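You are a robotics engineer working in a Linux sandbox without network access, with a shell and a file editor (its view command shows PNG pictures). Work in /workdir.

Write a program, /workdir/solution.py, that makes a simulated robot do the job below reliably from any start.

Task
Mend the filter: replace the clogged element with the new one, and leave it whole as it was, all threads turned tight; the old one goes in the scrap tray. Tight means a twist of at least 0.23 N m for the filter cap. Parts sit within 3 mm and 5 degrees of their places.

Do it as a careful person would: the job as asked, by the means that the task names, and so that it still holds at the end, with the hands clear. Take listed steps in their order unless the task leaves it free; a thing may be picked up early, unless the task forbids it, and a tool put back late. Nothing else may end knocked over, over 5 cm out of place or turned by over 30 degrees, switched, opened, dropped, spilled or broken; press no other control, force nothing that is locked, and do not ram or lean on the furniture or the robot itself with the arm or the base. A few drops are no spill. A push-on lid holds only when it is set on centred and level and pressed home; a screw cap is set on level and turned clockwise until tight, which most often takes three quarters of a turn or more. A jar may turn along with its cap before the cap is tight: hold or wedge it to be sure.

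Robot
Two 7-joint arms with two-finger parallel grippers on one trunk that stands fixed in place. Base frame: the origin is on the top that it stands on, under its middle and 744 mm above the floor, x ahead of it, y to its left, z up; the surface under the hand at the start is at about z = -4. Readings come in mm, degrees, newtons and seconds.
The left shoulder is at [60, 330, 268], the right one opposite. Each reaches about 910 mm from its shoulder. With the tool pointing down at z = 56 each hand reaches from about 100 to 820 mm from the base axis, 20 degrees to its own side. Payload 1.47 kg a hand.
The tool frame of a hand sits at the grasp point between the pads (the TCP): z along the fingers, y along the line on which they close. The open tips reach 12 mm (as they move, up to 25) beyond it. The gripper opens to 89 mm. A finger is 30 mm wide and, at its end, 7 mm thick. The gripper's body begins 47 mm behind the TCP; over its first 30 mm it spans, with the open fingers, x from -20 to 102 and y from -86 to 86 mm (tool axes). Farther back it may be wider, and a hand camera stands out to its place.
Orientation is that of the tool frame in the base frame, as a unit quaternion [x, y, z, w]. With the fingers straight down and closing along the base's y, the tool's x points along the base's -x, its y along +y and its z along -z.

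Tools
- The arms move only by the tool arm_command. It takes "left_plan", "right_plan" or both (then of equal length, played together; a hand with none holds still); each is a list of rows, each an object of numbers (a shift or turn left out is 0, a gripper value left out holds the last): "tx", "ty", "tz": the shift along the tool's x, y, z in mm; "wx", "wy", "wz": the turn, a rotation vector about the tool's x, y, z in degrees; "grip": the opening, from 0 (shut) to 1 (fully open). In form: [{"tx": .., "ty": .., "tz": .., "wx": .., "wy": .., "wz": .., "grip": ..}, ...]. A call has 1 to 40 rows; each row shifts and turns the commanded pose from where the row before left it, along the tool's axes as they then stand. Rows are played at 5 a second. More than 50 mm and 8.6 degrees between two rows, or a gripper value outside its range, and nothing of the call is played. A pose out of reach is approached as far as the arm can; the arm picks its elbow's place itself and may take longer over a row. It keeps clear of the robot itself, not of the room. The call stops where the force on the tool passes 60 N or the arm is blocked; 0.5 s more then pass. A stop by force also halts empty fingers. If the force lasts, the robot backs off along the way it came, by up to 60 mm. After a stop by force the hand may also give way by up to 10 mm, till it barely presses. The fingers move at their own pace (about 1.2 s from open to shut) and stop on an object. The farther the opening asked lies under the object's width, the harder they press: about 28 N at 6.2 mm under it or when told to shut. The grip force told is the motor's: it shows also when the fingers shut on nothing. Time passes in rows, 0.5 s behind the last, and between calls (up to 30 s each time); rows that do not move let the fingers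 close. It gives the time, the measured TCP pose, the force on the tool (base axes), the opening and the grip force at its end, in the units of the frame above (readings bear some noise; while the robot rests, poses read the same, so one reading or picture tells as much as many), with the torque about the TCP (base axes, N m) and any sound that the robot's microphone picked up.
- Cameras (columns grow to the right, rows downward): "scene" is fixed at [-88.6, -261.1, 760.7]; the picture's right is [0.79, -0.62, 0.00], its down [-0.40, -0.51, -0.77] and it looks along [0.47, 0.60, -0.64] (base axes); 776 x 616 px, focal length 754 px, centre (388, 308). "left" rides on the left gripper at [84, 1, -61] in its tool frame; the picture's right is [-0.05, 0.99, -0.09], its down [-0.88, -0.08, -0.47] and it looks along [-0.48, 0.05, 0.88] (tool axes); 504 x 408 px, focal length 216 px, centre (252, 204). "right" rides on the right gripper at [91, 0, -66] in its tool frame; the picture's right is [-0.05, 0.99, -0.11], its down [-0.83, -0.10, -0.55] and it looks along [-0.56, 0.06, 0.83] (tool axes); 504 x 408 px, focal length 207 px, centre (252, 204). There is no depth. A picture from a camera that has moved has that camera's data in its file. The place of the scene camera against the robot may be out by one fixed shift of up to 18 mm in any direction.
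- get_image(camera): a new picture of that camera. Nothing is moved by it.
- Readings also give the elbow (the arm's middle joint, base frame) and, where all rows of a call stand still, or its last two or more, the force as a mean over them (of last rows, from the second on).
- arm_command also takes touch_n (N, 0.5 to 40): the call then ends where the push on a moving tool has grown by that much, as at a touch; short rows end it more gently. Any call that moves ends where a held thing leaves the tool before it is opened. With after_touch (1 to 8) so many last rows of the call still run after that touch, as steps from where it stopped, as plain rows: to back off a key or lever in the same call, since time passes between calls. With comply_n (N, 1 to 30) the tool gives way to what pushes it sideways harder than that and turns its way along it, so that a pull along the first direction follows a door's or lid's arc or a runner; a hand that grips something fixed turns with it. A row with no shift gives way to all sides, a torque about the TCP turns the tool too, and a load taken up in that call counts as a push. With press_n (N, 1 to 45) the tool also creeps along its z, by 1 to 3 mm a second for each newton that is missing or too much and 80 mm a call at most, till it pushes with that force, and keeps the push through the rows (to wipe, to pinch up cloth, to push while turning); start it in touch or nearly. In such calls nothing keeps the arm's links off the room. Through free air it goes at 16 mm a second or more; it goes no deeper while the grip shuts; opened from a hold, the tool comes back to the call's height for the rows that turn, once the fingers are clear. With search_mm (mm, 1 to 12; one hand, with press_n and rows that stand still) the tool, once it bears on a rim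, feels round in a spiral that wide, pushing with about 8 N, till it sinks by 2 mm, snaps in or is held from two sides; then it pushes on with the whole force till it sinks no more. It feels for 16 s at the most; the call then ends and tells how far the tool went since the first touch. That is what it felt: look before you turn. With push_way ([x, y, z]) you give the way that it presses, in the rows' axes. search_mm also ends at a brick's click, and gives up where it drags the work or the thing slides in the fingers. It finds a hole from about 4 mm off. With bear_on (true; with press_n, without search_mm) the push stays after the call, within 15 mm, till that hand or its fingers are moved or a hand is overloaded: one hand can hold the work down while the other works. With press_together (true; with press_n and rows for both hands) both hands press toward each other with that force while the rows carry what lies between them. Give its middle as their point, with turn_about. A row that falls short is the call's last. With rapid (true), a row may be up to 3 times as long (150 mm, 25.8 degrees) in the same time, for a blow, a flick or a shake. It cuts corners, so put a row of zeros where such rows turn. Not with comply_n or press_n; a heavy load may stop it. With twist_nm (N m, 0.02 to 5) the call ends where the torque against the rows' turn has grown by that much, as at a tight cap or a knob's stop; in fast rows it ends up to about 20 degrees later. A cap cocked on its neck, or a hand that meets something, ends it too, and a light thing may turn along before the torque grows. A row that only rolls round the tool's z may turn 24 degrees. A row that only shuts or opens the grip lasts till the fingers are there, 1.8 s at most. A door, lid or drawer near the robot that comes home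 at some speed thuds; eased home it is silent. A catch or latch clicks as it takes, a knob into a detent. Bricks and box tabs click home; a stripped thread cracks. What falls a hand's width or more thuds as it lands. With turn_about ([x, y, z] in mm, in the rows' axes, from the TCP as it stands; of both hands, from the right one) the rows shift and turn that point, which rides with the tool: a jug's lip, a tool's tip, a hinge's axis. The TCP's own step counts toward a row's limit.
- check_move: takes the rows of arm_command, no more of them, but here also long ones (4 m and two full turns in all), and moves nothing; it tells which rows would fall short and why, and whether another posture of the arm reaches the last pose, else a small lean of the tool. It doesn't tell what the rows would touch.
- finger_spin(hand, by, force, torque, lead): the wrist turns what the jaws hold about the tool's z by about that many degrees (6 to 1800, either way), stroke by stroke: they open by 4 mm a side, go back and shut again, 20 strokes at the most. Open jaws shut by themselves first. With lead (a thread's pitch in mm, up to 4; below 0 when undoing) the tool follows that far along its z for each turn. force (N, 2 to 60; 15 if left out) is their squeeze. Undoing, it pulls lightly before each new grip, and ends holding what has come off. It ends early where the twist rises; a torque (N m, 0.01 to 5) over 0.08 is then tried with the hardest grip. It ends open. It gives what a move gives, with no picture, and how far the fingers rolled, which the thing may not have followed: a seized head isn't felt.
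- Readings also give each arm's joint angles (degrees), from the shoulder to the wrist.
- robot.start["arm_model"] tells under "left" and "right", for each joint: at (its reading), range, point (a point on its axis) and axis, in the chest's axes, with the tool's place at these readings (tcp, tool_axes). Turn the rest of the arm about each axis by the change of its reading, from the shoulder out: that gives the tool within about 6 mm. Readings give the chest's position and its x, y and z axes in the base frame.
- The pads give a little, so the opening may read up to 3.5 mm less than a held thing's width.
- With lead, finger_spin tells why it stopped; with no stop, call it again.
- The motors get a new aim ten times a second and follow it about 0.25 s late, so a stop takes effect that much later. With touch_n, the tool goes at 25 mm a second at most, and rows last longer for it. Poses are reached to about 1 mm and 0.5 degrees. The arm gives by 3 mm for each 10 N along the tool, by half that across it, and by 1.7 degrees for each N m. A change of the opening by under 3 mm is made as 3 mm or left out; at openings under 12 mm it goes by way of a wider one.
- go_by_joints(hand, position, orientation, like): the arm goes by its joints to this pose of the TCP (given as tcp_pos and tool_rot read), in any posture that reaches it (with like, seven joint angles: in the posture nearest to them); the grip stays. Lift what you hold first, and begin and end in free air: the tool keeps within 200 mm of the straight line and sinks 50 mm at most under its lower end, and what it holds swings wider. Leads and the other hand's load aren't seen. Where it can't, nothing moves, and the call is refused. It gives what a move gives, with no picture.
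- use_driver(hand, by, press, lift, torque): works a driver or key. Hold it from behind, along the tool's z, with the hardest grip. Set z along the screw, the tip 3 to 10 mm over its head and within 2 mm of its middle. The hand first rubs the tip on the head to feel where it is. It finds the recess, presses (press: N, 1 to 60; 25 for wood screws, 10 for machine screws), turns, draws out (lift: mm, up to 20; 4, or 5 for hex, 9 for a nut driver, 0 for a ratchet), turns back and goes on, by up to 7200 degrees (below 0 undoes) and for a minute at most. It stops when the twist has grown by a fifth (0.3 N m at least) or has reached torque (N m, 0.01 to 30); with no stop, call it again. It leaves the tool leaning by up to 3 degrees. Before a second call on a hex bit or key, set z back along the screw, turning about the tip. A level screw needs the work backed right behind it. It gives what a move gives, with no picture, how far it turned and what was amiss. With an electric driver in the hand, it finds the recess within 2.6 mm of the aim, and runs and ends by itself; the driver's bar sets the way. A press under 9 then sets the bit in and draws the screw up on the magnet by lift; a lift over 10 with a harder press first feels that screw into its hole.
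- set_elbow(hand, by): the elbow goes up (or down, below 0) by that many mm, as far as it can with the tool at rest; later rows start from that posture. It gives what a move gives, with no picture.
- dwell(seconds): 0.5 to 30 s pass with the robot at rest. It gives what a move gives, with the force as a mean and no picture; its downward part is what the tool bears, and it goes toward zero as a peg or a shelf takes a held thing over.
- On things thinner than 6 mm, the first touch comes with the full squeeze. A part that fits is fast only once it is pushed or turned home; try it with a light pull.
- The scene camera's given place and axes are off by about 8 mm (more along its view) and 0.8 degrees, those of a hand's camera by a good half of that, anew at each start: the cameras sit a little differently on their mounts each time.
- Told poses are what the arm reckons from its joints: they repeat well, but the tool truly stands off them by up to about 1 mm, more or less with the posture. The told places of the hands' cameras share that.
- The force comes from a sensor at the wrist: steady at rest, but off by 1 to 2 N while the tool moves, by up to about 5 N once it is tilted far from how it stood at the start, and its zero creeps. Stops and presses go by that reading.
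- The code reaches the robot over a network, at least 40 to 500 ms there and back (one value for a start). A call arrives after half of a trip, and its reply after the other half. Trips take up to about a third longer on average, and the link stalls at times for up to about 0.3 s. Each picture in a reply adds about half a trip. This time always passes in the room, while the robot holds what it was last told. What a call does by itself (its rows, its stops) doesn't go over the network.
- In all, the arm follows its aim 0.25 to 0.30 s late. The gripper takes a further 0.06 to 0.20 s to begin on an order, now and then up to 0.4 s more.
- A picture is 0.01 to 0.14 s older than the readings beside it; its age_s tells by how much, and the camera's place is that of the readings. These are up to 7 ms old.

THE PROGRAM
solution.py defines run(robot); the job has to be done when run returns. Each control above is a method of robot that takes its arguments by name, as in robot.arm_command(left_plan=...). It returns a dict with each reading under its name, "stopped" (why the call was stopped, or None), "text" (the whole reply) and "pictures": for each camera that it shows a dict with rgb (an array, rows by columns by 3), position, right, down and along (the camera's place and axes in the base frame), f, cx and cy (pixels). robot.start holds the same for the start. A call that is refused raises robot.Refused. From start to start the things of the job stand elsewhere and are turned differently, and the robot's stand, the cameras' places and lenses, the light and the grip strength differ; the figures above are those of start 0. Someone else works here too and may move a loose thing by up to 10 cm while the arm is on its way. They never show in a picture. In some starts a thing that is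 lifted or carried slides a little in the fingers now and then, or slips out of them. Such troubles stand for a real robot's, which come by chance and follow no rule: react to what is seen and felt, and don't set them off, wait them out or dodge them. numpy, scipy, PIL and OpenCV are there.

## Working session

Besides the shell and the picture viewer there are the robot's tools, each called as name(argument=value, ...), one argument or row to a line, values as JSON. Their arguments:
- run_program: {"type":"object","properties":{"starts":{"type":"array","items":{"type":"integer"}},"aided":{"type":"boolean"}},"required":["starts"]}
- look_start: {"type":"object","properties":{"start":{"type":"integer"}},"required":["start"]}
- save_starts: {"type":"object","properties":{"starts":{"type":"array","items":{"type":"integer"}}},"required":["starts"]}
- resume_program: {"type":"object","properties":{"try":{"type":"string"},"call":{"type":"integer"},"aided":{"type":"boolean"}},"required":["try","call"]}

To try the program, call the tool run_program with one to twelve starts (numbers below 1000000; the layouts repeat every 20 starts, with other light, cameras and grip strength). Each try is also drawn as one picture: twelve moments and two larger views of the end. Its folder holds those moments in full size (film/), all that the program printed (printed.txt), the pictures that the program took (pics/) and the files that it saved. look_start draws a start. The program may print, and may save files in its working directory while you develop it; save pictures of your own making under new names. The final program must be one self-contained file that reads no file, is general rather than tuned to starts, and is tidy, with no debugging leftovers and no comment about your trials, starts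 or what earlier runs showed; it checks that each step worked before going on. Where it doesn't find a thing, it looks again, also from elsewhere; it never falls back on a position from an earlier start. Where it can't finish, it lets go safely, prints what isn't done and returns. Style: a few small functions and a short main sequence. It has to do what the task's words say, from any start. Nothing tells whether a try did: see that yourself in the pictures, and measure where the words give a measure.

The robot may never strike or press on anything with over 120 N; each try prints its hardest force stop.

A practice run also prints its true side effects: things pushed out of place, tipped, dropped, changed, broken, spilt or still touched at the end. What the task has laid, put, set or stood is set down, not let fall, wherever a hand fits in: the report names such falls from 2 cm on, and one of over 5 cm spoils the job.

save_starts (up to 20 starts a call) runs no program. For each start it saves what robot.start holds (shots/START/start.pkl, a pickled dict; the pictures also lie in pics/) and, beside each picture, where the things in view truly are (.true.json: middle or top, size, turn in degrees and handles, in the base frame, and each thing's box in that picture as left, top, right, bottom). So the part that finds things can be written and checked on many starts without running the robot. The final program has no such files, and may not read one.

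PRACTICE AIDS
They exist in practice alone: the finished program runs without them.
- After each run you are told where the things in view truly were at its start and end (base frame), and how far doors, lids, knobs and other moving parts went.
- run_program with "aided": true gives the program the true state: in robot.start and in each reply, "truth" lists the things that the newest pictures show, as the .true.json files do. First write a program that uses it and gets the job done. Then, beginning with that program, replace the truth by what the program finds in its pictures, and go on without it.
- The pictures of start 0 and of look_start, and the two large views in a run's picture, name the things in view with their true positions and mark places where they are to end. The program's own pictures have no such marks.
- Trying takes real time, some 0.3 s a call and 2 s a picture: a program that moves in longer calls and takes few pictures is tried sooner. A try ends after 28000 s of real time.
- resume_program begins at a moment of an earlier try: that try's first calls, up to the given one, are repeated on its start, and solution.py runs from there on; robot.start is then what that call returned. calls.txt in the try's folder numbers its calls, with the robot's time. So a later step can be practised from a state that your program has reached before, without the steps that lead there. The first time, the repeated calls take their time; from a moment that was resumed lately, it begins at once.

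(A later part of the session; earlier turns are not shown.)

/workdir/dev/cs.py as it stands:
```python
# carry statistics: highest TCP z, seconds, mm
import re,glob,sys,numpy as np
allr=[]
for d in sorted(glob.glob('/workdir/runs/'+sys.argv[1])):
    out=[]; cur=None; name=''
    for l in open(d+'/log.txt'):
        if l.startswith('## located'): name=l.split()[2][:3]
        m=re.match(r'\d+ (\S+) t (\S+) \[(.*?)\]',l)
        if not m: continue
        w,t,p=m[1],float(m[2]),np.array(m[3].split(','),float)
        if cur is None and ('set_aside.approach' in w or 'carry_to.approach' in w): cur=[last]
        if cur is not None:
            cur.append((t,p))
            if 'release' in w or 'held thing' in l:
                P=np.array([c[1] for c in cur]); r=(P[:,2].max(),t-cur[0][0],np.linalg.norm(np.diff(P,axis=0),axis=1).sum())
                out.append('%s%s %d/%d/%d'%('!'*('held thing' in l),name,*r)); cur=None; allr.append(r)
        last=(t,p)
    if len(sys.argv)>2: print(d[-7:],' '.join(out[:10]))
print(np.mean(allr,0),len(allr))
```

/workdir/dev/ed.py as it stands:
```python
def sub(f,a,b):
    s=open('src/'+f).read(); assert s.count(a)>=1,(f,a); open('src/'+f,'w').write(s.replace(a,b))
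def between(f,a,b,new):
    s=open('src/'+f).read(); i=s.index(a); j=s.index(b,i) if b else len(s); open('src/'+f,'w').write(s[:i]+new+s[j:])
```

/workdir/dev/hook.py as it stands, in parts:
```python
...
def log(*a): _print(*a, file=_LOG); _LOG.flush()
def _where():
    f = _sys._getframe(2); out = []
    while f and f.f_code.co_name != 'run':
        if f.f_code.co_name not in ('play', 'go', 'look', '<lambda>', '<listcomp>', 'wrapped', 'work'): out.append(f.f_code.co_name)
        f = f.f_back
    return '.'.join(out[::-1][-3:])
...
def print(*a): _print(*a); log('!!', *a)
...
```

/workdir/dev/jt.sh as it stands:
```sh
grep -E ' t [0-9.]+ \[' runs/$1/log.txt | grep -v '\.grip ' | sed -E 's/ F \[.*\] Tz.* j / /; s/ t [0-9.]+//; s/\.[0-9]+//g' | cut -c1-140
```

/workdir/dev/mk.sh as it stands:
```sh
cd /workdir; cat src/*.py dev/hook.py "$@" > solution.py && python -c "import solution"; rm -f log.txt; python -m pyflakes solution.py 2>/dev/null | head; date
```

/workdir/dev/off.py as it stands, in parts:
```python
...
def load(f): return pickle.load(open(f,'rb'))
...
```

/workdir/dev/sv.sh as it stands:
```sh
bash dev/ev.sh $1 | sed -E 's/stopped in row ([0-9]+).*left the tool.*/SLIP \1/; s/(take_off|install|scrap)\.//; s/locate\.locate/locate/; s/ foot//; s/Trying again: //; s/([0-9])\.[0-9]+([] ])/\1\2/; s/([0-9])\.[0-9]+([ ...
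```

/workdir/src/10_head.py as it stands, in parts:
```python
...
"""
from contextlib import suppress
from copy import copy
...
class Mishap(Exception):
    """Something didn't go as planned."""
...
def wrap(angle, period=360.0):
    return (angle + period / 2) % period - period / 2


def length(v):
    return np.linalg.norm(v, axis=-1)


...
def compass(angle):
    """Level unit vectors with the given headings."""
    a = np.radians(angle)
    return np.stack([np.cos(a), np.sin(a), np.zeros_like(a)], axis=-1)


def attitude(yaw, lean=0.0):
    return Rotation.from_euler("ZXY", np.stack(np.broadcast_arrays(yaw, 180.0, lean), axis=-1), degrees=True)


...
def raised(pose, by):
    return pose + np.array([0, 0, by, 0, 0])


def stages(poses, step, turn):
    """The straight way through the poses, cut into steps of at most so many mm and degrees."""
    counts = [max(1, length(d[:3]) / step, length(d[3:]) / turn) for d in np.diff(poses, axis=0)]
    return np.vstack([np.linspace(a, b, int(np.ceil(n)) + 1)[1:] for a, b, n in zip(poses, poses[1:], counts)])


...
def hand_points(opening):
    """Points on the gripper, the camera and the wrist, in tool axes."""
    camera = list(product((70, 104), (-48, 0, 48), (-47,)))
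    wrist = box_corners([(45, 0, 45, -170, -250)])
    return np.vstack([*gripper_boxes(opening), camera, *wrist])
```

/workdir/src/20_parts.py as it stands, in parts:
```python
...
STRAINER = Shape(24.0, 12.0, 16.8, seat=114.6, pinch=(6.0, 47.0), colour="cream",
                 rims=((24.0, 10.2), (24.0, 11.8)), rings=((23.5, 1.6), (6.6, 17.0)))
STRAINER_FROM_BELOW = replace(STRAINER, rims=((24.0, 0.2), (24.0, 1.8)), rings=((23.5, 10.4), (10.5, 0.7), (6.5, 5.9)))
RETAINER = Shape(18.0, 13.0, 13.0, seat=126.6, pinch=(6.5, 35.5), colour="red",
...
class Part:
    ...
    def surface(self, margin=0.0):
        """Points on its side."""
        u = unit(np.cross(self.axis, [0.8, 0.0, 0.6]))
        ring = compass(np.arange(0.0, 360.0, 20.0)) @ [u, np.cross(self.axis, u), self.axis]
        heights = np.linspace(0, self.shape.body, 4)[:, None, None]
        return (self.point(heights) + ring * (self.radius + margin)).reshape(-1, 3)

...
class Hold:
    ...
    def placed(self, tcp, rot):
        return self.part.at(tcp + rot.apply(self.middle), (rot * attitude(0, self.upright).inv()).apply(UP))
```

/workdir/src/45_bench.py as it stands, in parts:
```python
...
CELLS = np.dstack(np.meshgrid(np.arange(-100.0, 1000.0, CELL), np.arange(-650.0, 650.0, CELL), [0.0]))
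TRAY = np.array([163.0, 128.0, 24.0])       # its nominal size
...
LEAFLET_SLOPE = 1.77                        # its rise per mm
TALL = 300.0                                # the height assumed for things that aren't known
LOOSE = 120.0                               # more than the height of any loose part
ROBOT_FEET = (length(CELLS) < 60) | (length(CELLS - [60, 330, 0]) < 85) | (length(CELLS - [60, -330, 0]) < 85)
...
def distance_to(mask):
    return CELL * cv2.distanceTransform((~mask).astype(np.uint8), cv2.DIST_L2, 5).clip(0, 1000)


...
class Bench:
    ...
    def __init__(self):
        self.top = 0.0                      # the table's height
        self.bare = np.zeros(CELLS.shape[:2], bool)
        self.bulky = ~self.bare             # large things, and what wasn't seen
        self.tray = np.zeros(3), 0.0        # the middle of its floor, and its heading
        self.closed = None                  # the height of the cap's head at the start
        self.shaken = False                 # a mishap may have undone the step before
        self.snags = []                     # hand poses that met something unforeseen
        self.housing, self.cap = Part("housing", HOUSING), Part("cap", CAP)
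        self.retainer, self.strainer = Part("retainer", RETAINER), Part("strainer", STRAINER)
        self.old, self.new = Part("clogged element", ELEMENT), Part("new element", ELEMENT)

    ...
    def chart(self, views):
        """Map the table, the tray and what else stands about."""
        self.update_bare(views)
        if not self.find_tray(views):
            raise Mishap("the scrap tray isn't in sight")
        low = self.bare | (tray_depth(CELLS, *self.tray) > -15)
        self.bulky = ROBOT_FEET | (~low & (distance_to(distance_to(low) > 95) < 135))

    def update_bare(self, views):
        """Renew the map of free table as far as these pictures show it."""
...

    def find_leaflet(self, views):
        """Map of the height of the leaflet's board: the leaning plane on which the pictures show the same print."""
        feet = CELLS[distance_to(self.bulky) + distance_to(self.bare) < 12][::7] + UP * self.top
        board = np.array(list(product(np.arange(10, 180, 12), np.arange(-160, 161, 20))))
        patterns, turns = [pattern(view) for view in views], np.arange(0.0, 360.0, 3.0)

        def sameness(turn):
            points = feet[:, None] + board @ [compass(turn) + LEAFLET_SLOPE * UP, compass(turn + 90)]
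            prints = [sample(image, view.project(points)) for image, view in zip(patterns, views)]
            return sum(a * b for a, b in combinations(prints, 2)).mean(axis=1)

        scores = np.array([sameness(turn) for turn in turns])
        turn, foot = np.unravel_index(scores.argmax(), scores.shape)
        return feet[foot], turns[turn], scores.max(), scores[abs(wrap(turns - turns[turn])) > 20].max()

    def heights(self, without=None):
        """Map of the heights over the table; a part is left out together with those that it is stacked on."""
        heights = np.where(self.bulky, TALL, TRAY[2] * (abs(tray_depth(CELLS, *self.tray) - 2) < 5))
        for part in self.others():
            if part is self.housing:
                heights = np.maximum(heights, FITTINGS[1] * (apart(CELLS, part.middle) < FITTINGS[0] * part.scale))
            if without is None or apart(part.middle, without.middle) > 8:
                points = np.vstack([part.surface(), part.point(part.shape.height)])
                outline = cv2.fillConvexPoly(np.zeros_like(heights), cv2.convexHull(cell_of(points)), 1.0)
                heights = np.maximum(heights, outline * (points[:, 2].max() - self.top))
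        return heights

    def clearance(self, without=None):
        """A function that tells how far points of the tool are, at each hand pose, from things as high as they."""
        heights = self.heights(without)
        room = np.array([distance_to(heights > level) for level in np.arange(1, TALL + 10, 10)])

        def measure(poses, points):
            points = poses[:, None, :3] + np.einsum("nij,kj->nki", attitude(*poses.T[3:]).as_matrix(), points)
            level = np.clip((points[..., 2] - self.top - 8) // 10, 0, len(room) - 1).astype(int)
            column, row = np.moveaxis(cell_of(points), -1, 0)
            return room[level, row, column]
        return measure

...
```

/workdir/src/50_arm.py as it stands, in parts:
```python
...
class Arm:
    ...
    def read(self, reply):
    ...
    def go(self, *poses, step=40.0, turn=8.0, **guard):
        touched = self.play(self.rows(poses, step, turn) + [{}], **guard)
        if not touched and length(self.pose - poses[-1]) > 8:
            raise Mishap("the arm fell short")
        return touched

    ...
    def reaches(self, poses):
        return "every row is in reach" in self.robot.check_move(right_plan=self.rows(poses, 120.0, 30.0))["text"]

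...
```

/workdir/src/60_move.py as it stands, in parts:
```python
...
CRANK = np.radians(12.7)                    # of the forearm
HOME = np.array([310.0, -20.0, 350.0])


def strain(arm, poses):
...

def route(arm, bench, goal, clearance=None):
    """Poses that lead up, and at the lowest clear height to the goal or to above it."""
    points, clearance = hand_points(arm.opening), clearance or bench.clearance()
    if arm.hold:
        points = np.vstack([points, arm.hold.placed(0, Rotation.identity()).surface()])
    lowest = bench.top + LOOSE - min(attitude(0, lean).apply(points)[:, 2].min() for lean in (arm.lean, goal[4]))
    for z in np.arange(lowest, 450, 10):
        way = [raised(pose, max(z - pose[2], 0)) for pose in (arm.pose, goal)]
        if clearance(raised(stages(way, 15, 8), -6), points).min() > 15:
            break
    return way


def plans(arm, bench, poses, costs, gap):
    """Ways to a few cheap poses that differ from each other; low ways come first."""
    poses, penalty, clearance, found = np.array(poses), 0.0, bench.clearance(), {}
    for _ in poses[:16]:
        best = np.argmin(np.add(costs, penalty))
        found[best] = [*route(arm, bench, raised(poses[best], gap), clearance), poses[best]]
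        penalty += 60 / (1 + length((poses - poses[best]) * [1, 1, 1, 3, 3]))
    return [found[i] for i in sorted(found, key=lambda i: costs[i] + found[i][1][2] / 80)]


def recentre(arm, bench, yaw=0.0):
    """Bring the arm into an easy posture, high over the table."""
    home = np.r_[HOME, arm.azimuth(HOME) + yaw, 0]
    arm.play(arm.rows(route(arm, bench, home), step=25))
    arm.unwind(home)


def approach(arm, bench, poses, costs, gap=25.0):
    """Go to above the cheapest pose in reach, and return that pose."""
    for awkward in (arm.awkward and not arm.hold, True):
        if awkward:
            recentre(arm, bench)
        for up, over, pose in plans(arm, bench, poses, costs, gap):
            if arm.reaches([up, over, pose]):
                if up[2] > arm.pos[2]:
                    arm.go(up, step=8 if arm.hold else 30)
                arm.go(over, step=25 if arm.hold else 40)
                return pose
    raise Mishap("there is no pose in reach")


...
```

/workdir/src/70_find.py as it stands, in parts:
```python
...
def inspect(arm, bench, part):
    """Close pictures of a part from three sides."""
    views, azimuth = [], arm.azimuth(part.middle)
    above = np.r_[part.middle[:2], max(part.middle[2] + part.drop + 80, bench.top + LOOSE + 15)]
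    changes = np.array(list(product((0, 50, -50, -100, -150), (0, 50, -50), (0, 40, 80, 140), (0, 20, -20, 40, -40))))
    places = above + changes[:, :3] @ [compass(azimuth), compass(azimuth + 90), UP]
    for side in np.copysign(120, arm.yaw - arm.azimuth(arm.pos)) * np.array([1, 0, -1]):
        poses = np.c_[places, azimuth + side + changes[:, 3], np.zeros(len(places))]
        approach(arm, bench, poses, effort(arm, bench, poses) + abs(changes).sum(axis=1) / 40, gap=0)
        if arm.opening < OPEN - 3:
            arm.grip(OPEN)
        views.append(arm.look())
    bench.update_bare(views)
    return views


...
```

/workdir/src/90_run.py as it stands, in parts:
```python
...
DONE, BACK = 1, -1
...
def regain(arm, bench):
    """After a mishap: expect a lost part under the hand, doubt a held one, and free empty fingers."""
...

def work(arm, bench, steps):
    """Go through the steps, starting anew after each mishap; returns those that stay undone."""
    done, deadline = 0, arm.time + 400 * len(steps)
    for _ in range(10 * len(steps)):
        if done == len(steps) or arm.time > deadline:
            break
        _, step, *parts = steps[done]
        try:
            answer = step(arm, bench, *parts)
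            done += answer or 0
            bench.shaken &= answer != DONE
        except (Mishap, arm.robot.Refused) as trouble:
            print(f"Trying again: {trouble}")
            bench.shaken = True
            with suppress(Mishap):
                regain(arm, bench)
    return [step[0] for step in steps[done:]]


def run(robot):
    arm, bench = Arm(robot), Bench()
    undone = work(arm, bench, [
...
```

```bash
cd /workdir && python - <<'E'
exec(open('dev/ed.py').read())
sub('45_bench.py','''        return feet[foot], turns[turn], scores.max(), scores[abs(wrap(turns - turns[turn])) > 20].max()
''','''        behind, aside = np.moveaxis((CELLS - feet[foot]) @ compass(turns[turn] + [0, 90]).T, -1, 0)
        sure = scores.max() > max(0.35, 1.3 * scores[abs(wrap(turns - turns[turn])) > 20].max())
        under = sure & (behind > -80) & (abs(aside) < 300) & ~ROBOT_FEET
        return np.where(under, np.clip(LEAFLET_SLOPE * (behind + 20), 5, TALL), TALL)
''')
sub('45_bench.py','"""Map of the height of the leaflet\'s board: the leaning plane on which the pictures show the same print."""','"""Heights for what is bulky. The leaflet is the leaning plane on which all pictures show the same print."""')
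sub('45_bench.py','def find_leaflet','def bulk_heights')
sub('45_bench.py','(distance_to(distance_to(low) > 95) < 135))\n','(distance_to(distance_to(low) > 95) < 135))\n        self.bulk = self.bulk_heights(views)\n')
sub('45_bench.py','''        self.tray = np.zeros(3), 0.0 ''','''        self.bulk = TALL                    # map of their heights
        self.tray = np.zeros(3), 0.0 ''')
sub('45_bench.py','np.where(self.bulky, TALL, TRAY','np.where(self.bulky, self.bulk, TRAY')
sub('45_bench.py','LOOSE = 120.0                               # more than the height of any loose part','LOOSE = 100.0                               # about the height of the tallest loose part')
between('45_bench.py','    def clearance','        room =','''    def clearance(self, without=None, wary=False):
        """A function that tells how far points of the tool are, at each hand pose, from things as high as they.

        If wary, a loose part is assumed wherever the table wasn't seen bare.
        """
        heights = np.maximum(self.heights(without), wary * LOOSE * (distance_to(self.bare) > 12))
''')
sub('70_find.py','bench.top + LOOSE + 15','bench.top + LOOSE + 35')
between('60_move.py','def route','def recentre','''def route(arm, bench, goal, clearance=None):
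    """Poses that lead up, in the lowest clear arch over what is on the way, and to the goal or to above it."""
    def lifted(poses, z):
        return [raised(pose, max(z - pose[2], 0)) for pose in poses]

    def blocked(line):
        return np.flatnonzero(clearance(raised(line, -6), points).min(axis=1) <= 15)

    points, clearance = hand_points(arm.opening), clearance or bench.clearance(wary=True)
    if arm.hold:
        points = np.vstack([points, arm.hold.placed(0, Rotation.identity()).surface()])
    hanging = -min(attitude(0, lean).apply(points)[:, 2].min() for lean in np.linspace(arm.lean, goal[4], 5))
    lowest = bench.top + hanging + (CARRIED if arm.hold else LOOSE + 20)
    start, end = lifted([arm.pose, goal], lowest)
    line = stages([start, start, end], 15, 8)
    hits = blocked(line)
    if not len(hits):
        return [start, end]
    for z in np.arange(lowest, 450, 10):
        arch = lifted(line[np.clip([hits[0] - 1, hits[-1] + 1], 0, len(line) - 1)], z)
        if not len(blocked(stages([arch[0], *arch], 15, 8))):
            break
    return [start] * int(hits[0] > 1) + arch + [end] * int(hits[-1] < len(line) - 1)


def plans(arm, bench, poses, costs, gap):
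    """Ways to a few cheap poses that differ from each other; low ways come first, the more so with a load."""
    poses, penalty, clearance, found = np.array(poses), 0.0, bench.clearance(wary=True), {}
    for _ in poses[:16]:
        best = np.argmin(np.add(costs, penalty))
        found[best] = np.array([*route(arm, bench, raised(poses[best], gap), clearance), poses[best]])
        penalty += 60 / (1 + length((poses - poses[best]) * [1, 1, 1, 3, 3]))
    return [found[i] for i in sorted(found, key=lambda i: costs[i] + found[i][:, 2].max() / (40 if arm.hold else 80))]


''')
between('60_move.py','        for up, over, pose in plans','    raise Mishap("there is no pose','''        for up, *way, pose in plans(arm, bench, poses, costs, gap):
            if arm.reaches([up, *way, pose]):
                if up[2] > arm.pos[2]:
                    arm.go(up, step=8 if arm.hold else 30)
                arm.go(*way, step=25 if arm.hold else 35)
                return pose
''')
sub('60_move.py','HOME = np.array([310.0, -20.0, 350.0])\n','HOME = np.array([310.0, -20.0, 350.0])\nCARRIED = 40.0                              # how high over the bare table a part is carried\n')
E
cat >> dev/hook.py <<'E'
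_approach = approach
def approach(arm, bench, poses, costs, gap=25.0):
    if arm.hold:
        a = copy(arm); n = a.robot.n; a.robot = None
        try: _pk.dump(({**vars(a), 'hold': None, 'camera': None}, (arm.hold.part.name, arm.hold.middle, arm.hold.upright), {k: (dict(vars(v), shape=None) if isinstance(v, Part) else v) for k, v in vars(bench).items()}), open(f'st{n:03d}.pk', 'wb'))
        except Exception as e: log('nopickle', e)
    return _approach(arm, bench, poses, costs, gap)
E
sed -i "s/'wrapped', 'work'): out.append(f.f_code.co_name)/'wrapped', 'work', '_play2') and f.f_code.co_name not in out[-1:]: out.append(f.f_code.co_name)/" dev/hook.py
timeout 500 python dev/smoke.py 3 | tail -3
```

```text
Trying again: the retainer didn't go home
The filter is mended.
740 calls
```

```bash
cd /workdir && python - <<'E'
exec(open('dev/ed.py').read())
between('90_run.py','def work','def run','''def work(arm, bench, steps):
    """Go through the steps, starting anew after each mishap; returns those that stay undone."""
    done, deadline, troubles = 0, arm.time + 400 * len(steps), Counter()
    for _ in range(15 * len(steps)):
        if done == len(steps) or arm.time > deadline or troubles[done] > 15:
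            break
        _, step, *parts = steps[done]
        try:
            answer = step(arm, bench, *parts)
            done += answer or 0
            bench.shaken &= answer != DONE
        except (Mishap, arm.robot.Refused) as trouble:
            print(f"Trying again: {trouble}")
            troubles[done] += 1
            bench.shaken = True
            with suppress(Mishap):
                regain(arm, bench)
    return [step[0] for step in steps[done:]]


''')
sub('10_head.py','from contextlib','from collections import Counter\nfrom contextlib')
E
timeout 500 python dev/smoke.py 4 | tail -2; bash dev/mk.sh; rm -rf runs/017_* runs/015_start12
```

```text
The filter is mended.
520 calls
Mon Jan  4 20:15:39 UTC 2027
```

run_program(
  starts=[116,106,107,109,115,134,135,136,137,138,139,151],
  aided=true,
)

```text
start 116: the program ran to its end; ended at 556 s after 281 calls; force stops 0; side effects: none; picture: runs/027_start116/film.png
truly, at the start (base frame, mm): new element middle [215.0, 207.0, 30.0], turned 122.0 degrees; filter cap middle [286.0, 90.0, 101.0], turned -99.0 degrees; diesel scrap top [247.0, -99.0, -2.0], turned -34.0 degrees; leaflet middle [517.0, 30.0, 123.0], turned -71.0 degrees; scrap tray middle [247.0, -99.0, 6.0], turned -34.0 degrees
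truly, at the end (base frame, mm): strainer middle [347.0, -226.0, 2.0], turned 175.0 degrees; filter cap middle [141.0, 71.0, 40.0], turned 38.0 degrees; clogged element middle [246.0, -99.0, 34.0], turned -85.0 degrees; diesel scrap top [247.0, -99.0, -2.0], turned -34.0 degrees; scrap tray middle [247.0, -99.0, 6.0], turned -34.0 degrees; leaflet middle [517.0, 30.0, 123.0], turned -71.0 degrees
Trying again: the strainer isn't between the fingers
CRASH ValueError('operands could not be broadcast together with shapes (720,2) (780,2) ')

start 106: the program ran to its end; ended at 679 s after 409 calls; force stops 0; side effects: none; picture: runs/027_start106/film.png
truly, at the start (base frame, mm): new element middle [233.0, 207.0, 38.0], turned 95.0 degrees; filter cap middle [178.0, 78.0, 112.0], turned -75.0 degrees; diesel scrap top [151.0, -142.0, 2.0], turned -101.0 degrees; leaflet middle [439.0, 210.0, 134.0], turned -76.0 degrees
truly, at the end (base frame, mm): new element middle [179.0, 79.0, 81.0], turned 96.0 degrees; filter cap middle [178.0, 78.0, 112.0], turned -58.0 degrees; clogged element middle [151.0, -144.0, 41.0], turned -85.0 degrees; diesel scrap top [151.0, -142.0, 2.0], turned -101.0 degrees; leaflet middle [439.0, 210.0, 134.0], turned -76.0 degrees; scrap tray middle [151.0, -142.0, 10.0], turned -101.0 degrees
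The filter is mended.

start 107: the program ran to its end; ended at 736 s after 411 calls; force stops 0; side effects: none; picture: runs/027_start107/film.png
truly, at the start (base frame, mm): new element middle [291.0, 237.0, 36.0], turned -55.0 degrees; filter cap middle [293.0, 33.0, 113.0], turned -93.0 degrees; diesel scrap top [175.0, -171.0, 0.0], turned -69.0 degrees; leaflet middle [506.0, 109.0, 132.0], turned -91.0 degrees; scrap tray middle [175.0, -171.0, 8.0], turned -69.0 degrees
truly, at the end (base frame, mm): new element middle [293.0, 34.0, 80.0], turned -65.0 degrees; filter cap middle [293.0, 33.0, 113.0], turned -134.0 degrees; clogged element middle [174.0, -170.0, 40.0], turned -97.0 degrees; diesel scrap top [175.0, -171.0, 0.0], turned -69.0 degrees; leaflet middle [506.0, 109.0, 132.0], turned -91.0 degrees; scrap tray middle [175.0, -171.0, 8.0], turned -69.0 degrees
The filter is mended.

start 109: the program ran to its end; ended at 829 s after 406 calls; force stops 0; side effects: none; picture: runs/027_start109/film.png
truly, at the start (base frame, mm): new element middle [291.0, 277.0, 32.0], turned -120.0 degrees; filter cap middle [258.0, 139.0, 106.0], turned -88.0 degrees; diesel scrap top [160.0, -12.0, -2.0], turned -104.0 degrees; leaflet middle [500.0, 159.0, 133.0], turned -92.0 degrees; scrap tray middle [160.0, -12.0, 6.0], turned -104.0 degrees
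truly, at the end (base frame, mm): new element middle [259.0, 139.0, 75.0], turned -122.0 degrees; filter cap middle [258.0, 139.0, 106.0], turned -105.0 degrees; clogged element middle [160.0, -10.0, 36.0], turned -128.0 degrees; diesel scrap top [160.0, -12.0, -2.0], turned -104.0 degrees; leaflet middle [500.0, 159.0, 133.0], turned -92.0 degrees; scrap tray middle [160.0, -12.0, 6.0], turned -104.0 degrees
The filter is mended.

start 115: the program ran to its end; ended at 817 s after 419 calls; force stops 0; side effects: none; picture: runs/027_start115/film.png
truly, at the start (base frame, mm): new element middle [256.0, 356.0, 28.0], turned -51.0 degrees; filter cap middle [278.0, 147.0, 98.0], turned 122.0 degrees; diesel scrap top [375.0, -18.0, -4.0], turned -80.0 degrees; leaflet middle [580.0, 102.0, 116.0], turned -92.0 degrees; scrap tray middle [375.0, -18.0, 4.0], turned -80.0 degrees
truly, at the end (base frame, mm): new element middle [278.0, 147.0, 67.0], turned -120.0 degrees; filter cap middle [278.0, 147.0, 96.0], turned -20.0 degrees; clogged element middle [375.0, -14.0, 32.0], turned -96.0 degrees; diesel scrap top [375.0, -18.0, -4.0], turned -80.0 degrees; scrap tray middle [375.0, -18.0, 4.0], turned -80.0 degrees; leaflet middle [580.0, 102.0, 116.0], turned -92.0 degrees
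The filter is mended.

start 134: the program ran to its end; ended at 899 s after 467 calls; force stops 0; side effects: none; picture: runs/027_start134/film.png
truly, at the start (base frame, mm): new element middle [318.0, 288.0, 40.0], turned -122.0 degrees; filter cap middle [277.0, 172.0, 117.0], turned -85.0 degrees; diesel scrap top [145.0, -18.0, 3.0], turned -85.0 degrees; leaflet middle [577.0, 207.0, 140.0], turned -80.0 degrees; scrap tray middle [145.0, -18.0, 11.0], turned -85.0 degrees
truly, at the end (base frame, mm): new element middle [277.0, 172.0, 84.0], turned -173.0 degrees; filter cap middle [277.0, 172.0, 117.0], turned 164.0 degrees; clogged element middle [146.0, -19.0, 44.0], turned -145.0 degrees; diesel scrap top [145.0, -18.0, 3.0], turned -85.0 degrees; scrap tray middle [145.0, -18.0, 11.0], turned -85.0 degrees; leaflet middle [577.0, 207.0, 140.0], turned -80.0 degrees
Trying again: the retainer slid in the fingers
The filter is mended.

start 135: the program ran to its end; ended at 884 s after 501 calls; force stops 0; side effects: none; picture: runs/027_start135/film.png
truly, at the start (base frame, mm): new element middle [256.0, 356.0, 28.0], turned -51.0 degrees; filter cap middle [278.0, 147.0, 98.0], turned 122.0 degrees; diesel scrap top [375.0, -18.0, -4.0], turned -80.0 degrees; leaflet middle [580.0, 102.0, 116.0], turned -92.0 degrees; scrap tray middle [375.0, -18.0, 4.0], turned -80.0 degrees
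truly, at the end (base frame, mm): new element middle [278.0, 148.0, 67.0], turned -103.0 degrees; filter cap middle [278.0, 147.0, 96.0], turned -20.0 degrees; clogged element middle [376.0, -19.0, 32.0], turned 99.0 degrees; diesel scrap top [380.0, -18.0, -4.0], turned -81.0 degrees; scrap tray middle [380.0, -18.0, 4.0], turned -81.0 degrees; leaflet middle [580.0, 102.0, 116.0], turned -92.0 degrees
Trying again: stopped in row 5 (right hand): the held thing left the tool; the commanded pose is now the measured one
Trying again: the clogged element slid in the fingers
The filter is mended.

start 136: the program ran to its end; ended at 699 s after 412 calls; force stops 0; side effects: none; picture: runs/027_start136/film.png
truly, at the start (base frame, mm): new element middle [215.0, 207.0, 30.0], turned 122.0 degrees; filter cap middle [286.0, 90.0, 101.0], turned -99.0 degrees; diesel scrap top [247.0, -99.0, -2.0], turned -34.0 degrees; leaflet middle [517.0, 30.0, 123.0], turned -71.0 degrees; scrap tray middle [247.0, -99.0, 6.0], turned -34.0 degrees
truly, at the end (base frame, mm): new element middle [286.0, 90.0, 69.0], turned 98.0 degrees; filter cap middle [286.0, 90.0, 98.0], turned 165.0 degrees; clogged element middle [245.0, -100.0, 34.0], turned -85.0 degrees; diesel scrap top [247.0, -99.0, -2.0], turned -34.0 degrees; leaflet middle [517.0, 30.0, 123.0], turned -71.0 degrees; scrap tray middle [247.0, -99.0, 6.0], turned -34.0 degrees
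The filter is mended.

start 137: the program ran to its end; ended at 699 s after 413 calls; force stops 0; side effects: none; picture: runs/027_start137/film.png
truly, at the start (base frame, mm): new element middle [163.0, 180.0, 31.0], turned -108.0 degrees; filter cap middle [314.0, 94.0, 105.0], turned -93.0 degrees; diesel scrap top [287.0, -111.0, -4.0], turned -119.0 degrees; leaflet middle [565.0, -48.0, 119.0], turned -82.0 degrees; scrap tray middle [287.0, -111.0, 4.0], turned -119.0 degrees
truly, at the end (base frame, mm): filter cap middle [314.0, 94.0, 105.0], turned 177.0 degrees; clogged element middle [285.0, -109.0, 35.0], turned -108.0 degrees; scrap tray middle [287.0, -111.0, 4.0], turned -119.0 degrees; leaflet middle [565.0, -48.0, 119.0], turned -82.0 degrees
The filter is mended.

start 138: the program ran to its end; ended at 821 s after 417 calls; force stops 0; side effects: none; picture: runs/027_start138/film.png
truly, at the start (base frame, mm): new element middle [326.0, 181.0, 31.0], turned 92.0 degrees; filter cap middle [305.0, 7.0, 100.0], turned 86.0 degrees; diesel scrap top [164.0, -145.0, 0.0], turned -96.0 degrees; leaflet middle [536.0, -101.0, 131.0], turned -105.0 degrees
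truly, at the end (base frame, mm): new element middle [306.0, 7.0, 70.0], turned 98.0 degrees; filter cap middle [305.0, 7.0, 98.0], turned -77.0 degrees; clogged element middle [165.0, -144.0, 35.0], turned -87.0 degrees; diesel scrap top [164.0, -145.0, 0.0], turned -96.0 degrees; leaflet middle [536.0, -101.0, 131.0], turned -105.0 degrees; scrap tray middle [164.0, -145.0, 8.0], turned -96.0 degrees
The filter is mended.

start 139: the program ran to its end; ended at 1156 s after 587 calls; force stops 0; side effects: none; picture: runs/027_start139/film.png
truly, at the start (base frame, mm): new element middle [326.0, 162.0, 36.0], turned -47.0 degrees; filter cap middle [320.0, 36.0, 111.0], turned -105.0 degrees; diesel scrap top [226.0, -161.0, 1.0], turned -81.0 degrees; scrap tray middle [226.0, -161.0, 10.0], turned -81.0 degrees; leaflet middle [638.0, 37.0, 124.0], turned -106.0 degrees
truly, at the end (base frame, mm): new element middle [320.0, 36.0, 79.0], turned -54.0 degrees; filter cap middle [320.0, 36.0, 111.0], turned -88.0 degrees; clogged element middle [225.0, -160.0, 40.0], turned -113.0 degrees; diesel scrap top [226.0, -161.0, 1.0], turned -81.0 degrees; scrap tray middle [226.0, -161.0, 10.0], turned -81.0 degrees; leaflet middle [638.0, 37.0, 124.0], turned -106.0 degrees
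Trying again: stopped in row 5 (right hand): the held thing left the tool; the commanded pose is now the measured one
Trying again: the hand met something on its way to the retainer
Trying again: the hand met something on its way to the retainer
Trying again: the hand met something on its way to the retainer
Trying again: the hand met something on its way to the retainer
Trying again: the hand met something on its way to the retainer
Trying again: the hand met something on its way to the retainer
Trying again: the hand met something on its way to the retainer
The filter is mended.

start 151: the program ran to its end; ended at 683 s after 404 calls; force stops 0; side effects: none; picture: runs/027_start151/film.png
truly, at the start (base frame, mm): new element middle [418.0, -11.0, 33.0], turned 7.0 degrees; filter cap middle [535.0, 25.0, 107.0], turned 111.0 degrees; diesel scrap top [798.0, -21.0, -1.0], turned -35.0 degrees; leaflet middle [631.0, 284.0, 129.0], turned 5.0 degrees
truly, at the end (base frame, mm): new element middle [535.0, 25.0, 75.0], turned 18.0 degrees; filter cap middle [535.0, 25.0, 106.0], turned 56.0 degrees; clogged element middle [800.0, -20.0, 37.0], turned 50.0 degrees; diesel scrap top [798.0, -21.0, -1.0], turned -35.0 degrees
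The filter is mended.
```

```bash
cd /workdir && python - <<'E'
exec(open('dev/ed.py').read())
sub('20_parts.py','rings=((23.5, 1.6), (6.6, 17.0)))','rings=((23.5, 1.6), (6.6, 17.0)), boss=((6.6, 17.0),))')
sub('20_parts.py','rings=((23.5, 10.4), (10.5, 0.7), (6.5, 5.9)))','\n                              rings=((23.5, 10.4), (10.5, 0.7), (6.5, 5.9)), boss=())')
sub('20_parts.py',', \n',',\n')
sub('90_run.py','except (Mishap, arm.robot.Refused)','except (Mishap, ValueError, arm.robot.Refused)')
E
tail -22 runs/027_start116/log.txt | grep 'in ' | cut -c1-100; python dev/cs.py '027_*' v; bash dev/sv.sh 027_start139 | sed -n '7,34p'; bash dev/sv.sh 027_start135 | grep -B2 -A7 '!! '|head -30; grep -B2 'hand met something' runs/027_start139/log.txt | grep -v 'CHECK\|inspect\|!!\|regain\|rise\|^--' | sed -E 's/ Tz [-0-9.]+//; s/ t [0-9.]+//' | cut -c1-130
```

```text
  File "solution.py", line 1191, in install
  File "solution.py", line 1328, in wrapped
  File "solution.py", line 895, in locate
  File "solution.py", line 879, in recognise
  File "solution.py", line 395, in best_fit
    return max((refine(views, guess) for guess in guesses), key=lambda part: merit(views, part))
  File "solution.py", line 395, in <genexpr>
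    return max((refine(views, guess) for guess in guesses), key=lambda part: merit(views, part))
  File "solution.py", line 373, in refine
  File "solution.py", line 361, in fit
    slopes = np.hstack([dot(other - now, normals) for other in moved]) / 1e-3
tart106 cap 284/17/370 ret 186/15/412 str 174/16/480 clo 185/18/417 new 186/18/339 str 172/16/479 ret 185/15/415 cap 283/16/382
tart107 cap 284/18/357 ret 182/15/271 str 171/20/439 clo 184/19/424 new 184/19/399 str 167/16/345 ret 182/17/269 cap 283/17/363
tart109 cap 266/19/400 ret 180/19/502 str 159/20/493 clo 180/21/372 new 180/20/339 str 160/19/494 ret 260/24/613 cap 267/20/413
tart115 cap 249/20/294 ret 170/18/253 str 148/19/339 clo 175/23/390 new 175/21/408 str 148/18/340 ret 168/18/254 cap 248/18/308
tart116 cap 252/19/296 ret 171/18/270 str 159/19/375 clo 177/22/391 new 178/25/340
tart134 cap 289/20/344 ret 187/18/402 str 178/23/588 clo 189/20/424 new 188/21/322 str 170/19/484 ret 193/26/714 ret 186/19/430 cap 289/20/356
tart135 cap 247/17/292 ret 169/15/268 str 147/15/228 !clo 174/4/196 clo 151/28/375 clo 173/19/345 new 173/19/406 str 147/16/280 ret 169/18/344 cap 248/18/309
tart136 cap 251/16/293 ret 171/16/289 str 149/15/363 clo 177/19/391 new 176/17/337 str 151/16/365 ret 170/36/287 cap 250/16/304
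tart137 cap 275/18/330 ret 179/15/276 str 157/18/401 clo 178/19/399 new 178/19/371 str 158/16/393 ret 179/18/360 cap 275/18/340
tart138 cap 252/18/308 ret 163/18/288 str 151/17/241 clo 177/22/404 new 178/20/377 str 151/18/293 ret 163/16/287 cap 252/20/326
tart139 cap 271/19/330 ret 185/18/279 str 163/17/259 clo 184/22/411 new 184/21/322 str 163/18/256 !ret 185/7/260 ret 184/19/318 cap 271/21/428
tart151 cap 267/17/325 ret 172/15/260 str 160/17/338 clo 180/21/469 new 180/18/322 str 158/16/324 ret 172/15/260 cap 268/17/338
[195.66597938  18.84226804 357.95157108] 97
lower 1 [0 0.11 1]
locate cap [440 169 -1] tilt 0.1 A 0.81 | ([440, 170], [-3, 98], 0)
locate retainer [320 35 125] tilt 1.2 A 0.96 | ([320, 36], [126, 139], 0)
lower -1 [ 0 0.11 -1]
locate retainer [200. 150 -2 ] tilt 1.6 A 0.98 | ([200, 150], [-3, 10], 0)
locate strainer [320 35 113] tilt 0.2 A 0.82 | ([320, 36], [113, 131], 0)
lower -0 [-0 0.86 -0]
locate strainer [160 69 -2. ] tilt 0.5 A 0.87 | ([160, 69], [-3, 15], 0)
locate clogged [319 35 40] tilt 0.5 A 0.86 | ([320, 36], [40, 119], 0)
lower 0 [ 0 -0.46 0]
locate clogged [ 225 -160 2] tilt 0.1 A 0.83 | ([225, -160], [1, 80], 0)
locate new [326 161 -1] tilt 0.2 A 0.91 | ([326, 162], [-3, 76], 0)
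lower -0 [-0 0.42 -0]
locate new [319 36 40] tilt 0.4 A 0.89 | ([320, 36], [40, 119], 0)
locate strainer [160 69 -2] tilt 0.5 A 0.88 | ([160, 69], [-3, 15], 0)
lower 0 [0 0.3 0]
locate strainer [320 35 113] tilt 0.4 A 0.82 | ([320, 36], [113, 131], 0)
locate retainer [200 150 -3. ] tilt 1.0 A 0.98 | ([200, 150], [-3, 10], 0)
!! SLIP 5
locate retainer [283 69 -9] tilt 90.1 A 0.70 | ([246, 139], [-3, 10], 0)
!! the hand met something on its way to the retainer
locate retainer [282 67 -10] tilt 88.6 A 0.72 | ([246, 139], [-3, 10], 0)
!! the hand met something on its way to the retainer
locate retainer [282 67 -10] tilt 88.0 A 0.71 | ([246, 139], [-3, 10], 0)
!! the hand met something on its way to the retainer
locate retainer [282 67 -10] tilt 88.3 A 0.68 | ([246, 139], [-3, 10], 0)
!! the hand met something on its way to the retainer
locate retainer [282 67 -10] tilt 87.9 A 0.73 | ([246, 139], [-3, 10], 0)
locate strainer [400 210. -7] tilt 0.6 A 0.83 | ([401, 210], [-8, 8], 0)
locate clogged [277 146 32] tilt 0.6 A 0.81 | ([278, 147], [31, 103], 0)
!! SLIP 5
locate clogged [338 -3 15] tilt 65.0 A 0.35 | ([342, -23], [-9, 50], 90)
locate clogged [336 11 19] tilt 89.4 A 0.64 | ([342, -23], [-9, 50], 90)
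locate clogged [336 11 20] tilt 89.4 A 0.65 | ([342, -23], [-9, 50], 90)
set_aside.check_hold clogged [207 -89 103] tilt 1.2 A 0.97 | ([207, -89], [100, 174], 1)
set_aside.check_hold clogged [199 -89 101] tilt 0.3 A 0.06 | ([207, -89], [100, 174], 1)
!! the clogged slid in the fingers
lower 2 [-0 0.1 2]
locate clogged [219 -90 -7] tilt 0.1 A 0.93 | ([220, -90], [-8, 64], 0)
lower -0 [ 0 0.62 -0]
locate clogged [375 -19 -2] tilt 0.3 A 0.82 | ([376, -19], [-4, 68], 0)
locate new [255 353 -7] tilt 0.9 A 0.85 | ([256, 356], [-8, 64], 0)
lower -0 [-1 0.06 -0]
locate new [277 146 32] tilt 0.1 A 0.89 | ([277, 147], [31, 103], 0)
--
locate cap [277 146 60] tilt 0.1 A 0.80 | ([278, 147], [60, 152], 0)
feel 142.54
!! The filter is mended.
333 install.pick.close_on [243.9, 80.0, 22.3] F [1.0, 1.0, -0.2] w 55.5 0.0 j [86, 37, 6, 119, -68, 76, 157] stopped in row 25 (ri
351 install.pick.close_on [252.0, 76.0, 26.0] F [0.5, -1.0, 0.8] w 55.5 0.0 j [67, 19, 5, 132, -48, 37, -53] stopped in row 25 (ri
369 install.pick.close_on [242.8, 77.6, 21.4] F [1.3, 0.7, -0.3] w 55.5 0.3 j [84, 37, 8, 119, -69, 78, 158] stopped in row 25 (ri
387 install.pick.close_on [253.2, 76.2, 26.4] F [0.2, 0.0, 0.0] w 55.5 0.0 j [65, 19, 7, 132, -48, 38, -53] stopped in row 25 (rig
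405 install.pick.close_on [249.4, 77.1, 23.7] F [0.9, 0.3, -0.2] w 55.5 0.0 j [69, 20, 7, 130, -53, 42, 134] stopped in row 25 (ri
423 install.pick.close_on [251.4, 71.1, 24.9] F [0.8, -0.7, 0.0] w 55.5 0.1 j [64, 19, 8, 132, -49, 38, -51] stopped in row 24 (ri
441 install.pick.close_on [241.4, 72.4, 20.1] F [2.2, 1.5, 0.3] w 55.5 0.3 j [81, 37, 12, 120, -70, 79, 159] stopped in row 26 (ri
```

```bash
cd /workdir && ls && wc -l src/*.py && cat src/10_head.py src/20_parts.py
```

```text
bak
dev
pics
runs
shots
solution.py
src
start0
  108 src/10_head.py
  118 src/20_parts.py
  246 src/40_see.py
  168 src/45_bench.py
   87 src/50_arm.py
  104 src/60_move.py
  105 src/70_find.py
  186 src/80_handle.py
  163 src/90_run.py
 1285 total
"""Replace the element of a diesel fuel filter with the right arm and its hand camera.

Units are mm, degrees, N and N m in the base frame. A hand pose is (x, y, z, yaw, lean): yaw is the
heading of the camera's side of the hand, lean its tilt from the vertical about the closing line.
"""
from collections import Counter
from contextlib import suppress
from copy import copy
from dataclasses import dataclass, replace
from itertools import combinations, product

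import cv2
import numpy as np
from scipy.spatial.transform import Rotation

UP = np.array([0.0, 0.0, 1.0])
OPEN = 89.0                                 # widest opening of the gripper
YAWS = np.arange(-135.0, 136.0, 15.0)       # what the wrist allows, counted from the arm's own heading
LEANS = (0.0, -15.0, 15.0, -25.0, 30.0, 45.0, 65.0)
RANDOM = np.random.default_rng(0)


class Mishap(Exception):
    """Something didn't go as planned."""


# ---------------------------------------------------------------- geometry

def wrap(angle, period=360.0):
    return (angle + period / 2) % period - period / 2


def length(v):
    return np.linalg.norm(v, axis=-1)


def apart(a, b):
    """Distance as seen from above."""
    return length((a - b)[..., :2])


def unit(v):
    return v / (length(v)[..., None] + 1e-9)


def dot(a, b):
    return np.sum(a * b, axis=-1, keepdims=True)


def angle_between(a, b):
    return np.degrees(np.arccos(np.clip(dot(a, b)[..., 0], -1, 1)))


def heading(v):
    return np.degrees(np.arctan2(v[..., 1], v[..., 0]))


def compass(angle):
    """Level unit vectors with the given headings."""
    a = np.radians(angle)
    return np.stack([np.cos(a), np.sin(a), np.zeros_like(a)], axis=-1)


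def attitude(yaw, lean=0.0):
    return Rotation.from_euler("ZXY", np.stack(np.broadcast_arrays(yaw, 180.0, lean), axis=-1), degrees=True)


def aim(point, yaw, lean, offset):
    """The hand pose that brings the offset, given in tool axes, onto the point."""
    return np.r_[point - attitude(yaw, lean).apply(offset), yaw, lean]


def raised(pose, by):
    return pose + np.array([0, 0, by, 0, 0])


def stages(poses, step, turn):
    """The straight way through the poses, cut into steps of at most so many mm and degrees."""
    counts = [max(1, length(d[:3]) / step, length(d[3:]) / turn) for d in np.diff(poses, axis=0)]
    return np.vstack([np.linspace(a, b, int(np.ceil(n)) + 1)[1:] for a, b, n in zip(poses, poses[1:], counts)])


def tip_reach(opening):
    """How far the finger tips stand beyond the TCP; they swing on links of 55 mm."""
    return np.sqrt(55.0 ** 2 - (opening / 2 - 9.0) ** 2) - 30.0


def box_corners(spans):
    """Per span (half width in x, from y, to y, from z, to z) the corners of that box and of its mirror image."""
    return np.array([list(product((-half, half), (sign * y0, sign * y1), (z0, z1)))
                     for half, y0, y1, z0, z1 in spans for sign in (-1, 1)])


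def gripper_boxes(opening):
    """Boxes round the fingers, their links and the gripper's body, in tool axes."""
    side, tip = opening / 2, tip_reach(opening)
    return box_corners([(16, side - 1, side + 8, tip - 20, tip + 1), (17, side - 1, side + 17, tip - 55, tip - 15),
                        (20, side - 3, side + 30, tip - 70, tip - 48), (22, 0, side + 42, -90, tip - 62),
                        (38, 0, 62, -110, -52)])


def hand_points(opening):
    """Points on the gripper, the camera and the wrist, in tool axes."""
    camera = list(product((70, 104), (-48, 0, 48), (-47,)))
    wrist = box_corners([(45, 0, 45, -170, -250)])
    return np.vstack([*gripper_boxes(opening), camera, *wrist])


# ---------------------------------------------------------------- the filter's parts

@dataclass(frozen=True)
class Shape:
    """A round part at the filter's nominal size; heights count from its foot."""
    radius: float
    body: float             # height without the boss or hex head
    height: float
    seat: float = 0.0       # height of its foot over the table when it is set on the filter
    pinch: tuple = ()       # height at which the fingers take it, and its width there
    colour: str = ""
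    rims: tuple = ()        # (radius, height) of the corners of its profile
    rings: tuple = ()       # (radius, height) of further edges on its foot, side or top
    boss: tuple = ()        # (radius, height) of edges that show only against the background
    slack: float = 3.0      # how far its seat and its width may be off


HOUSING = Shape(36.0, 72.0, 72.0)
ELEMENT = Shape(26.5, 72.0, 76.8, seat=42.6, pinch=(36.0, 53.0), colour="dark",
                rims=((26.8, 0.0), (26.8, 71.4)), rings=((6.7, 77.0), (7.5, 0.4)), boss=((9.5, 76.5),))
STRAINER = Shape(24.0, 12.0, 16.8, seat=114.6, pinch=(6.0, 47.0), colour="cream",
                 rims=((24.0, 10.2), (24.0, 11.8)), rings=((23.5, 1.6), (6.6, 17.0)), boss=((6.6, 17.0),))
STRAINER_FROM_BELOW = replace(STRAINER, rims=((24.0, 0.2), (24.0, 1.8)),
                              rings=((23.5, 10.4), (10.5, 0.7), (6.5, 5.9)), boss=())
RETAINER = Shape(18.0, 13.0, 13.0, seat=126.6, pinch=(6.5, 35.5), colour="red",
                 rims=((17.8, 0.4), (17.7, 11.9)), rings=((11.3, 0.0),))
CAP = Shape(40.0, 86.3, 98.4, seat=72.0, pinch=(93.0, 38.5), colour="dark",
            rims=((38.8, -0.3), (39.0, 78.3), (32.0, 86.3)), slack=5.0)
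FITTINGS = (76.0, 55.0)     # how far out and how high the housing's hose fittings reach
PITCH = 3.0                 # of the cap's thread
THREAD = 10.0               # how far the cap sinks along it
TIGHT = 0.48                # the twist with which it is closed; it needs 0.23


@dataclass(eq=False)
class Part:
    """A part and where it is believed to be: the middle of its body, and its axis from foot to top."""
    name: str
    shape: Shape
    middle: np.ndarray = None
    axis: np.ndarray = None
    scale: float = 1.0
    fell: bool = False      # it slipped out of the fingers and hasn't been taken up since

    @property
    def radius(self):
        return self.shape.radius * self.scale

    @property
    def half(self):
        return self.shape.body * self.scale / 2

    @property
    def pinch(self):
        """Where the fingers take it; a cap that lies head down is taken by its skirt."""
        return (20.0, 78.0) if self.shape is CAP and self.tilt > 110 else self.shape.pinch

    @property
    def width(self):
        return self.pinch[1] * self.scale

    @property
    def tilt(self):
        return angle_between(self.axis, UP)

    @property
    def drop(self):
        """How far its lowest point lies under its middle."""
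        return self.half * abs(self.axis[2]) + self.radius * length(self.axis[:2])

    def rest(self, tilt):
        """The height of its middle when it stands upright, lies on its side or stands on its head."""
        return (self.half, self.radius, self.shape.height * self.scale - self.half)[abs(tilt) // 90]

    def pitch(self, yaw):
        """Its tilt toward a heading."""
        return np.degrees(np.arctan2(self.axis @ compass(yaw), self.axis[2]))

    def point(self, height):
        """The point of its axis at a nominal height."""
        return self.middle + self.axis * (height * self.scale - self.half)

    def surface(self, margin=0.0):
        """Points on its side."""
        u = unit(np.cross(self.axis, [0.8, 0.0, 0.6]))
        ring = compass(np.arange(0.0, 360.0, 20.0)) @ [u, np.cross(self.axis, u), self.axis]
        heights = np.linspace(0, self.shape.body, 4)[:, None, None]
        return (self.point(heights) + ring * (self.radius + margin)).reshape(-1, 3)

    def at(self, middle, axis=UP, scale=None):
        return Part(self.name, self.shape, middle, axis, scale or self.scale)

    def move_to(self, other):
        self.middle, self.axis, self.scale = other.middle, other.axis, other.scale


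@dataclass
class Hold:
    """How a part sits in the fingers."""
    part: Part
    middle: np.ndarray      # in tool axes
    upright: float          # the hand's lean at which the part stands upright
    exact: bool = False     # known well enough to fit the part

    @staticmethod
    def of(part, pose):
        middle = attitude(*pose[3:]).inv().apply(part.middle - pose[:3]) * [1, 0, 1]
        return Hold(part, middle, wrap(pose[4] + part.pitch(pose[3])), exact=part.tilt < 1)

    @property
    def tilt_left(self):
        """The quarter turns by which the part still lies over when the hand sets it down."""
        return next(tilt for tilt in (0, 90, -90, 180, -180) if -38 <= self.upright - tilt <= 70)

    def placed(self, tcp, rot):
        return self.part.at(tcp + rot.apply(self.middle), (rot * attitude(0, self.upright).inv()).apply(UP))
```

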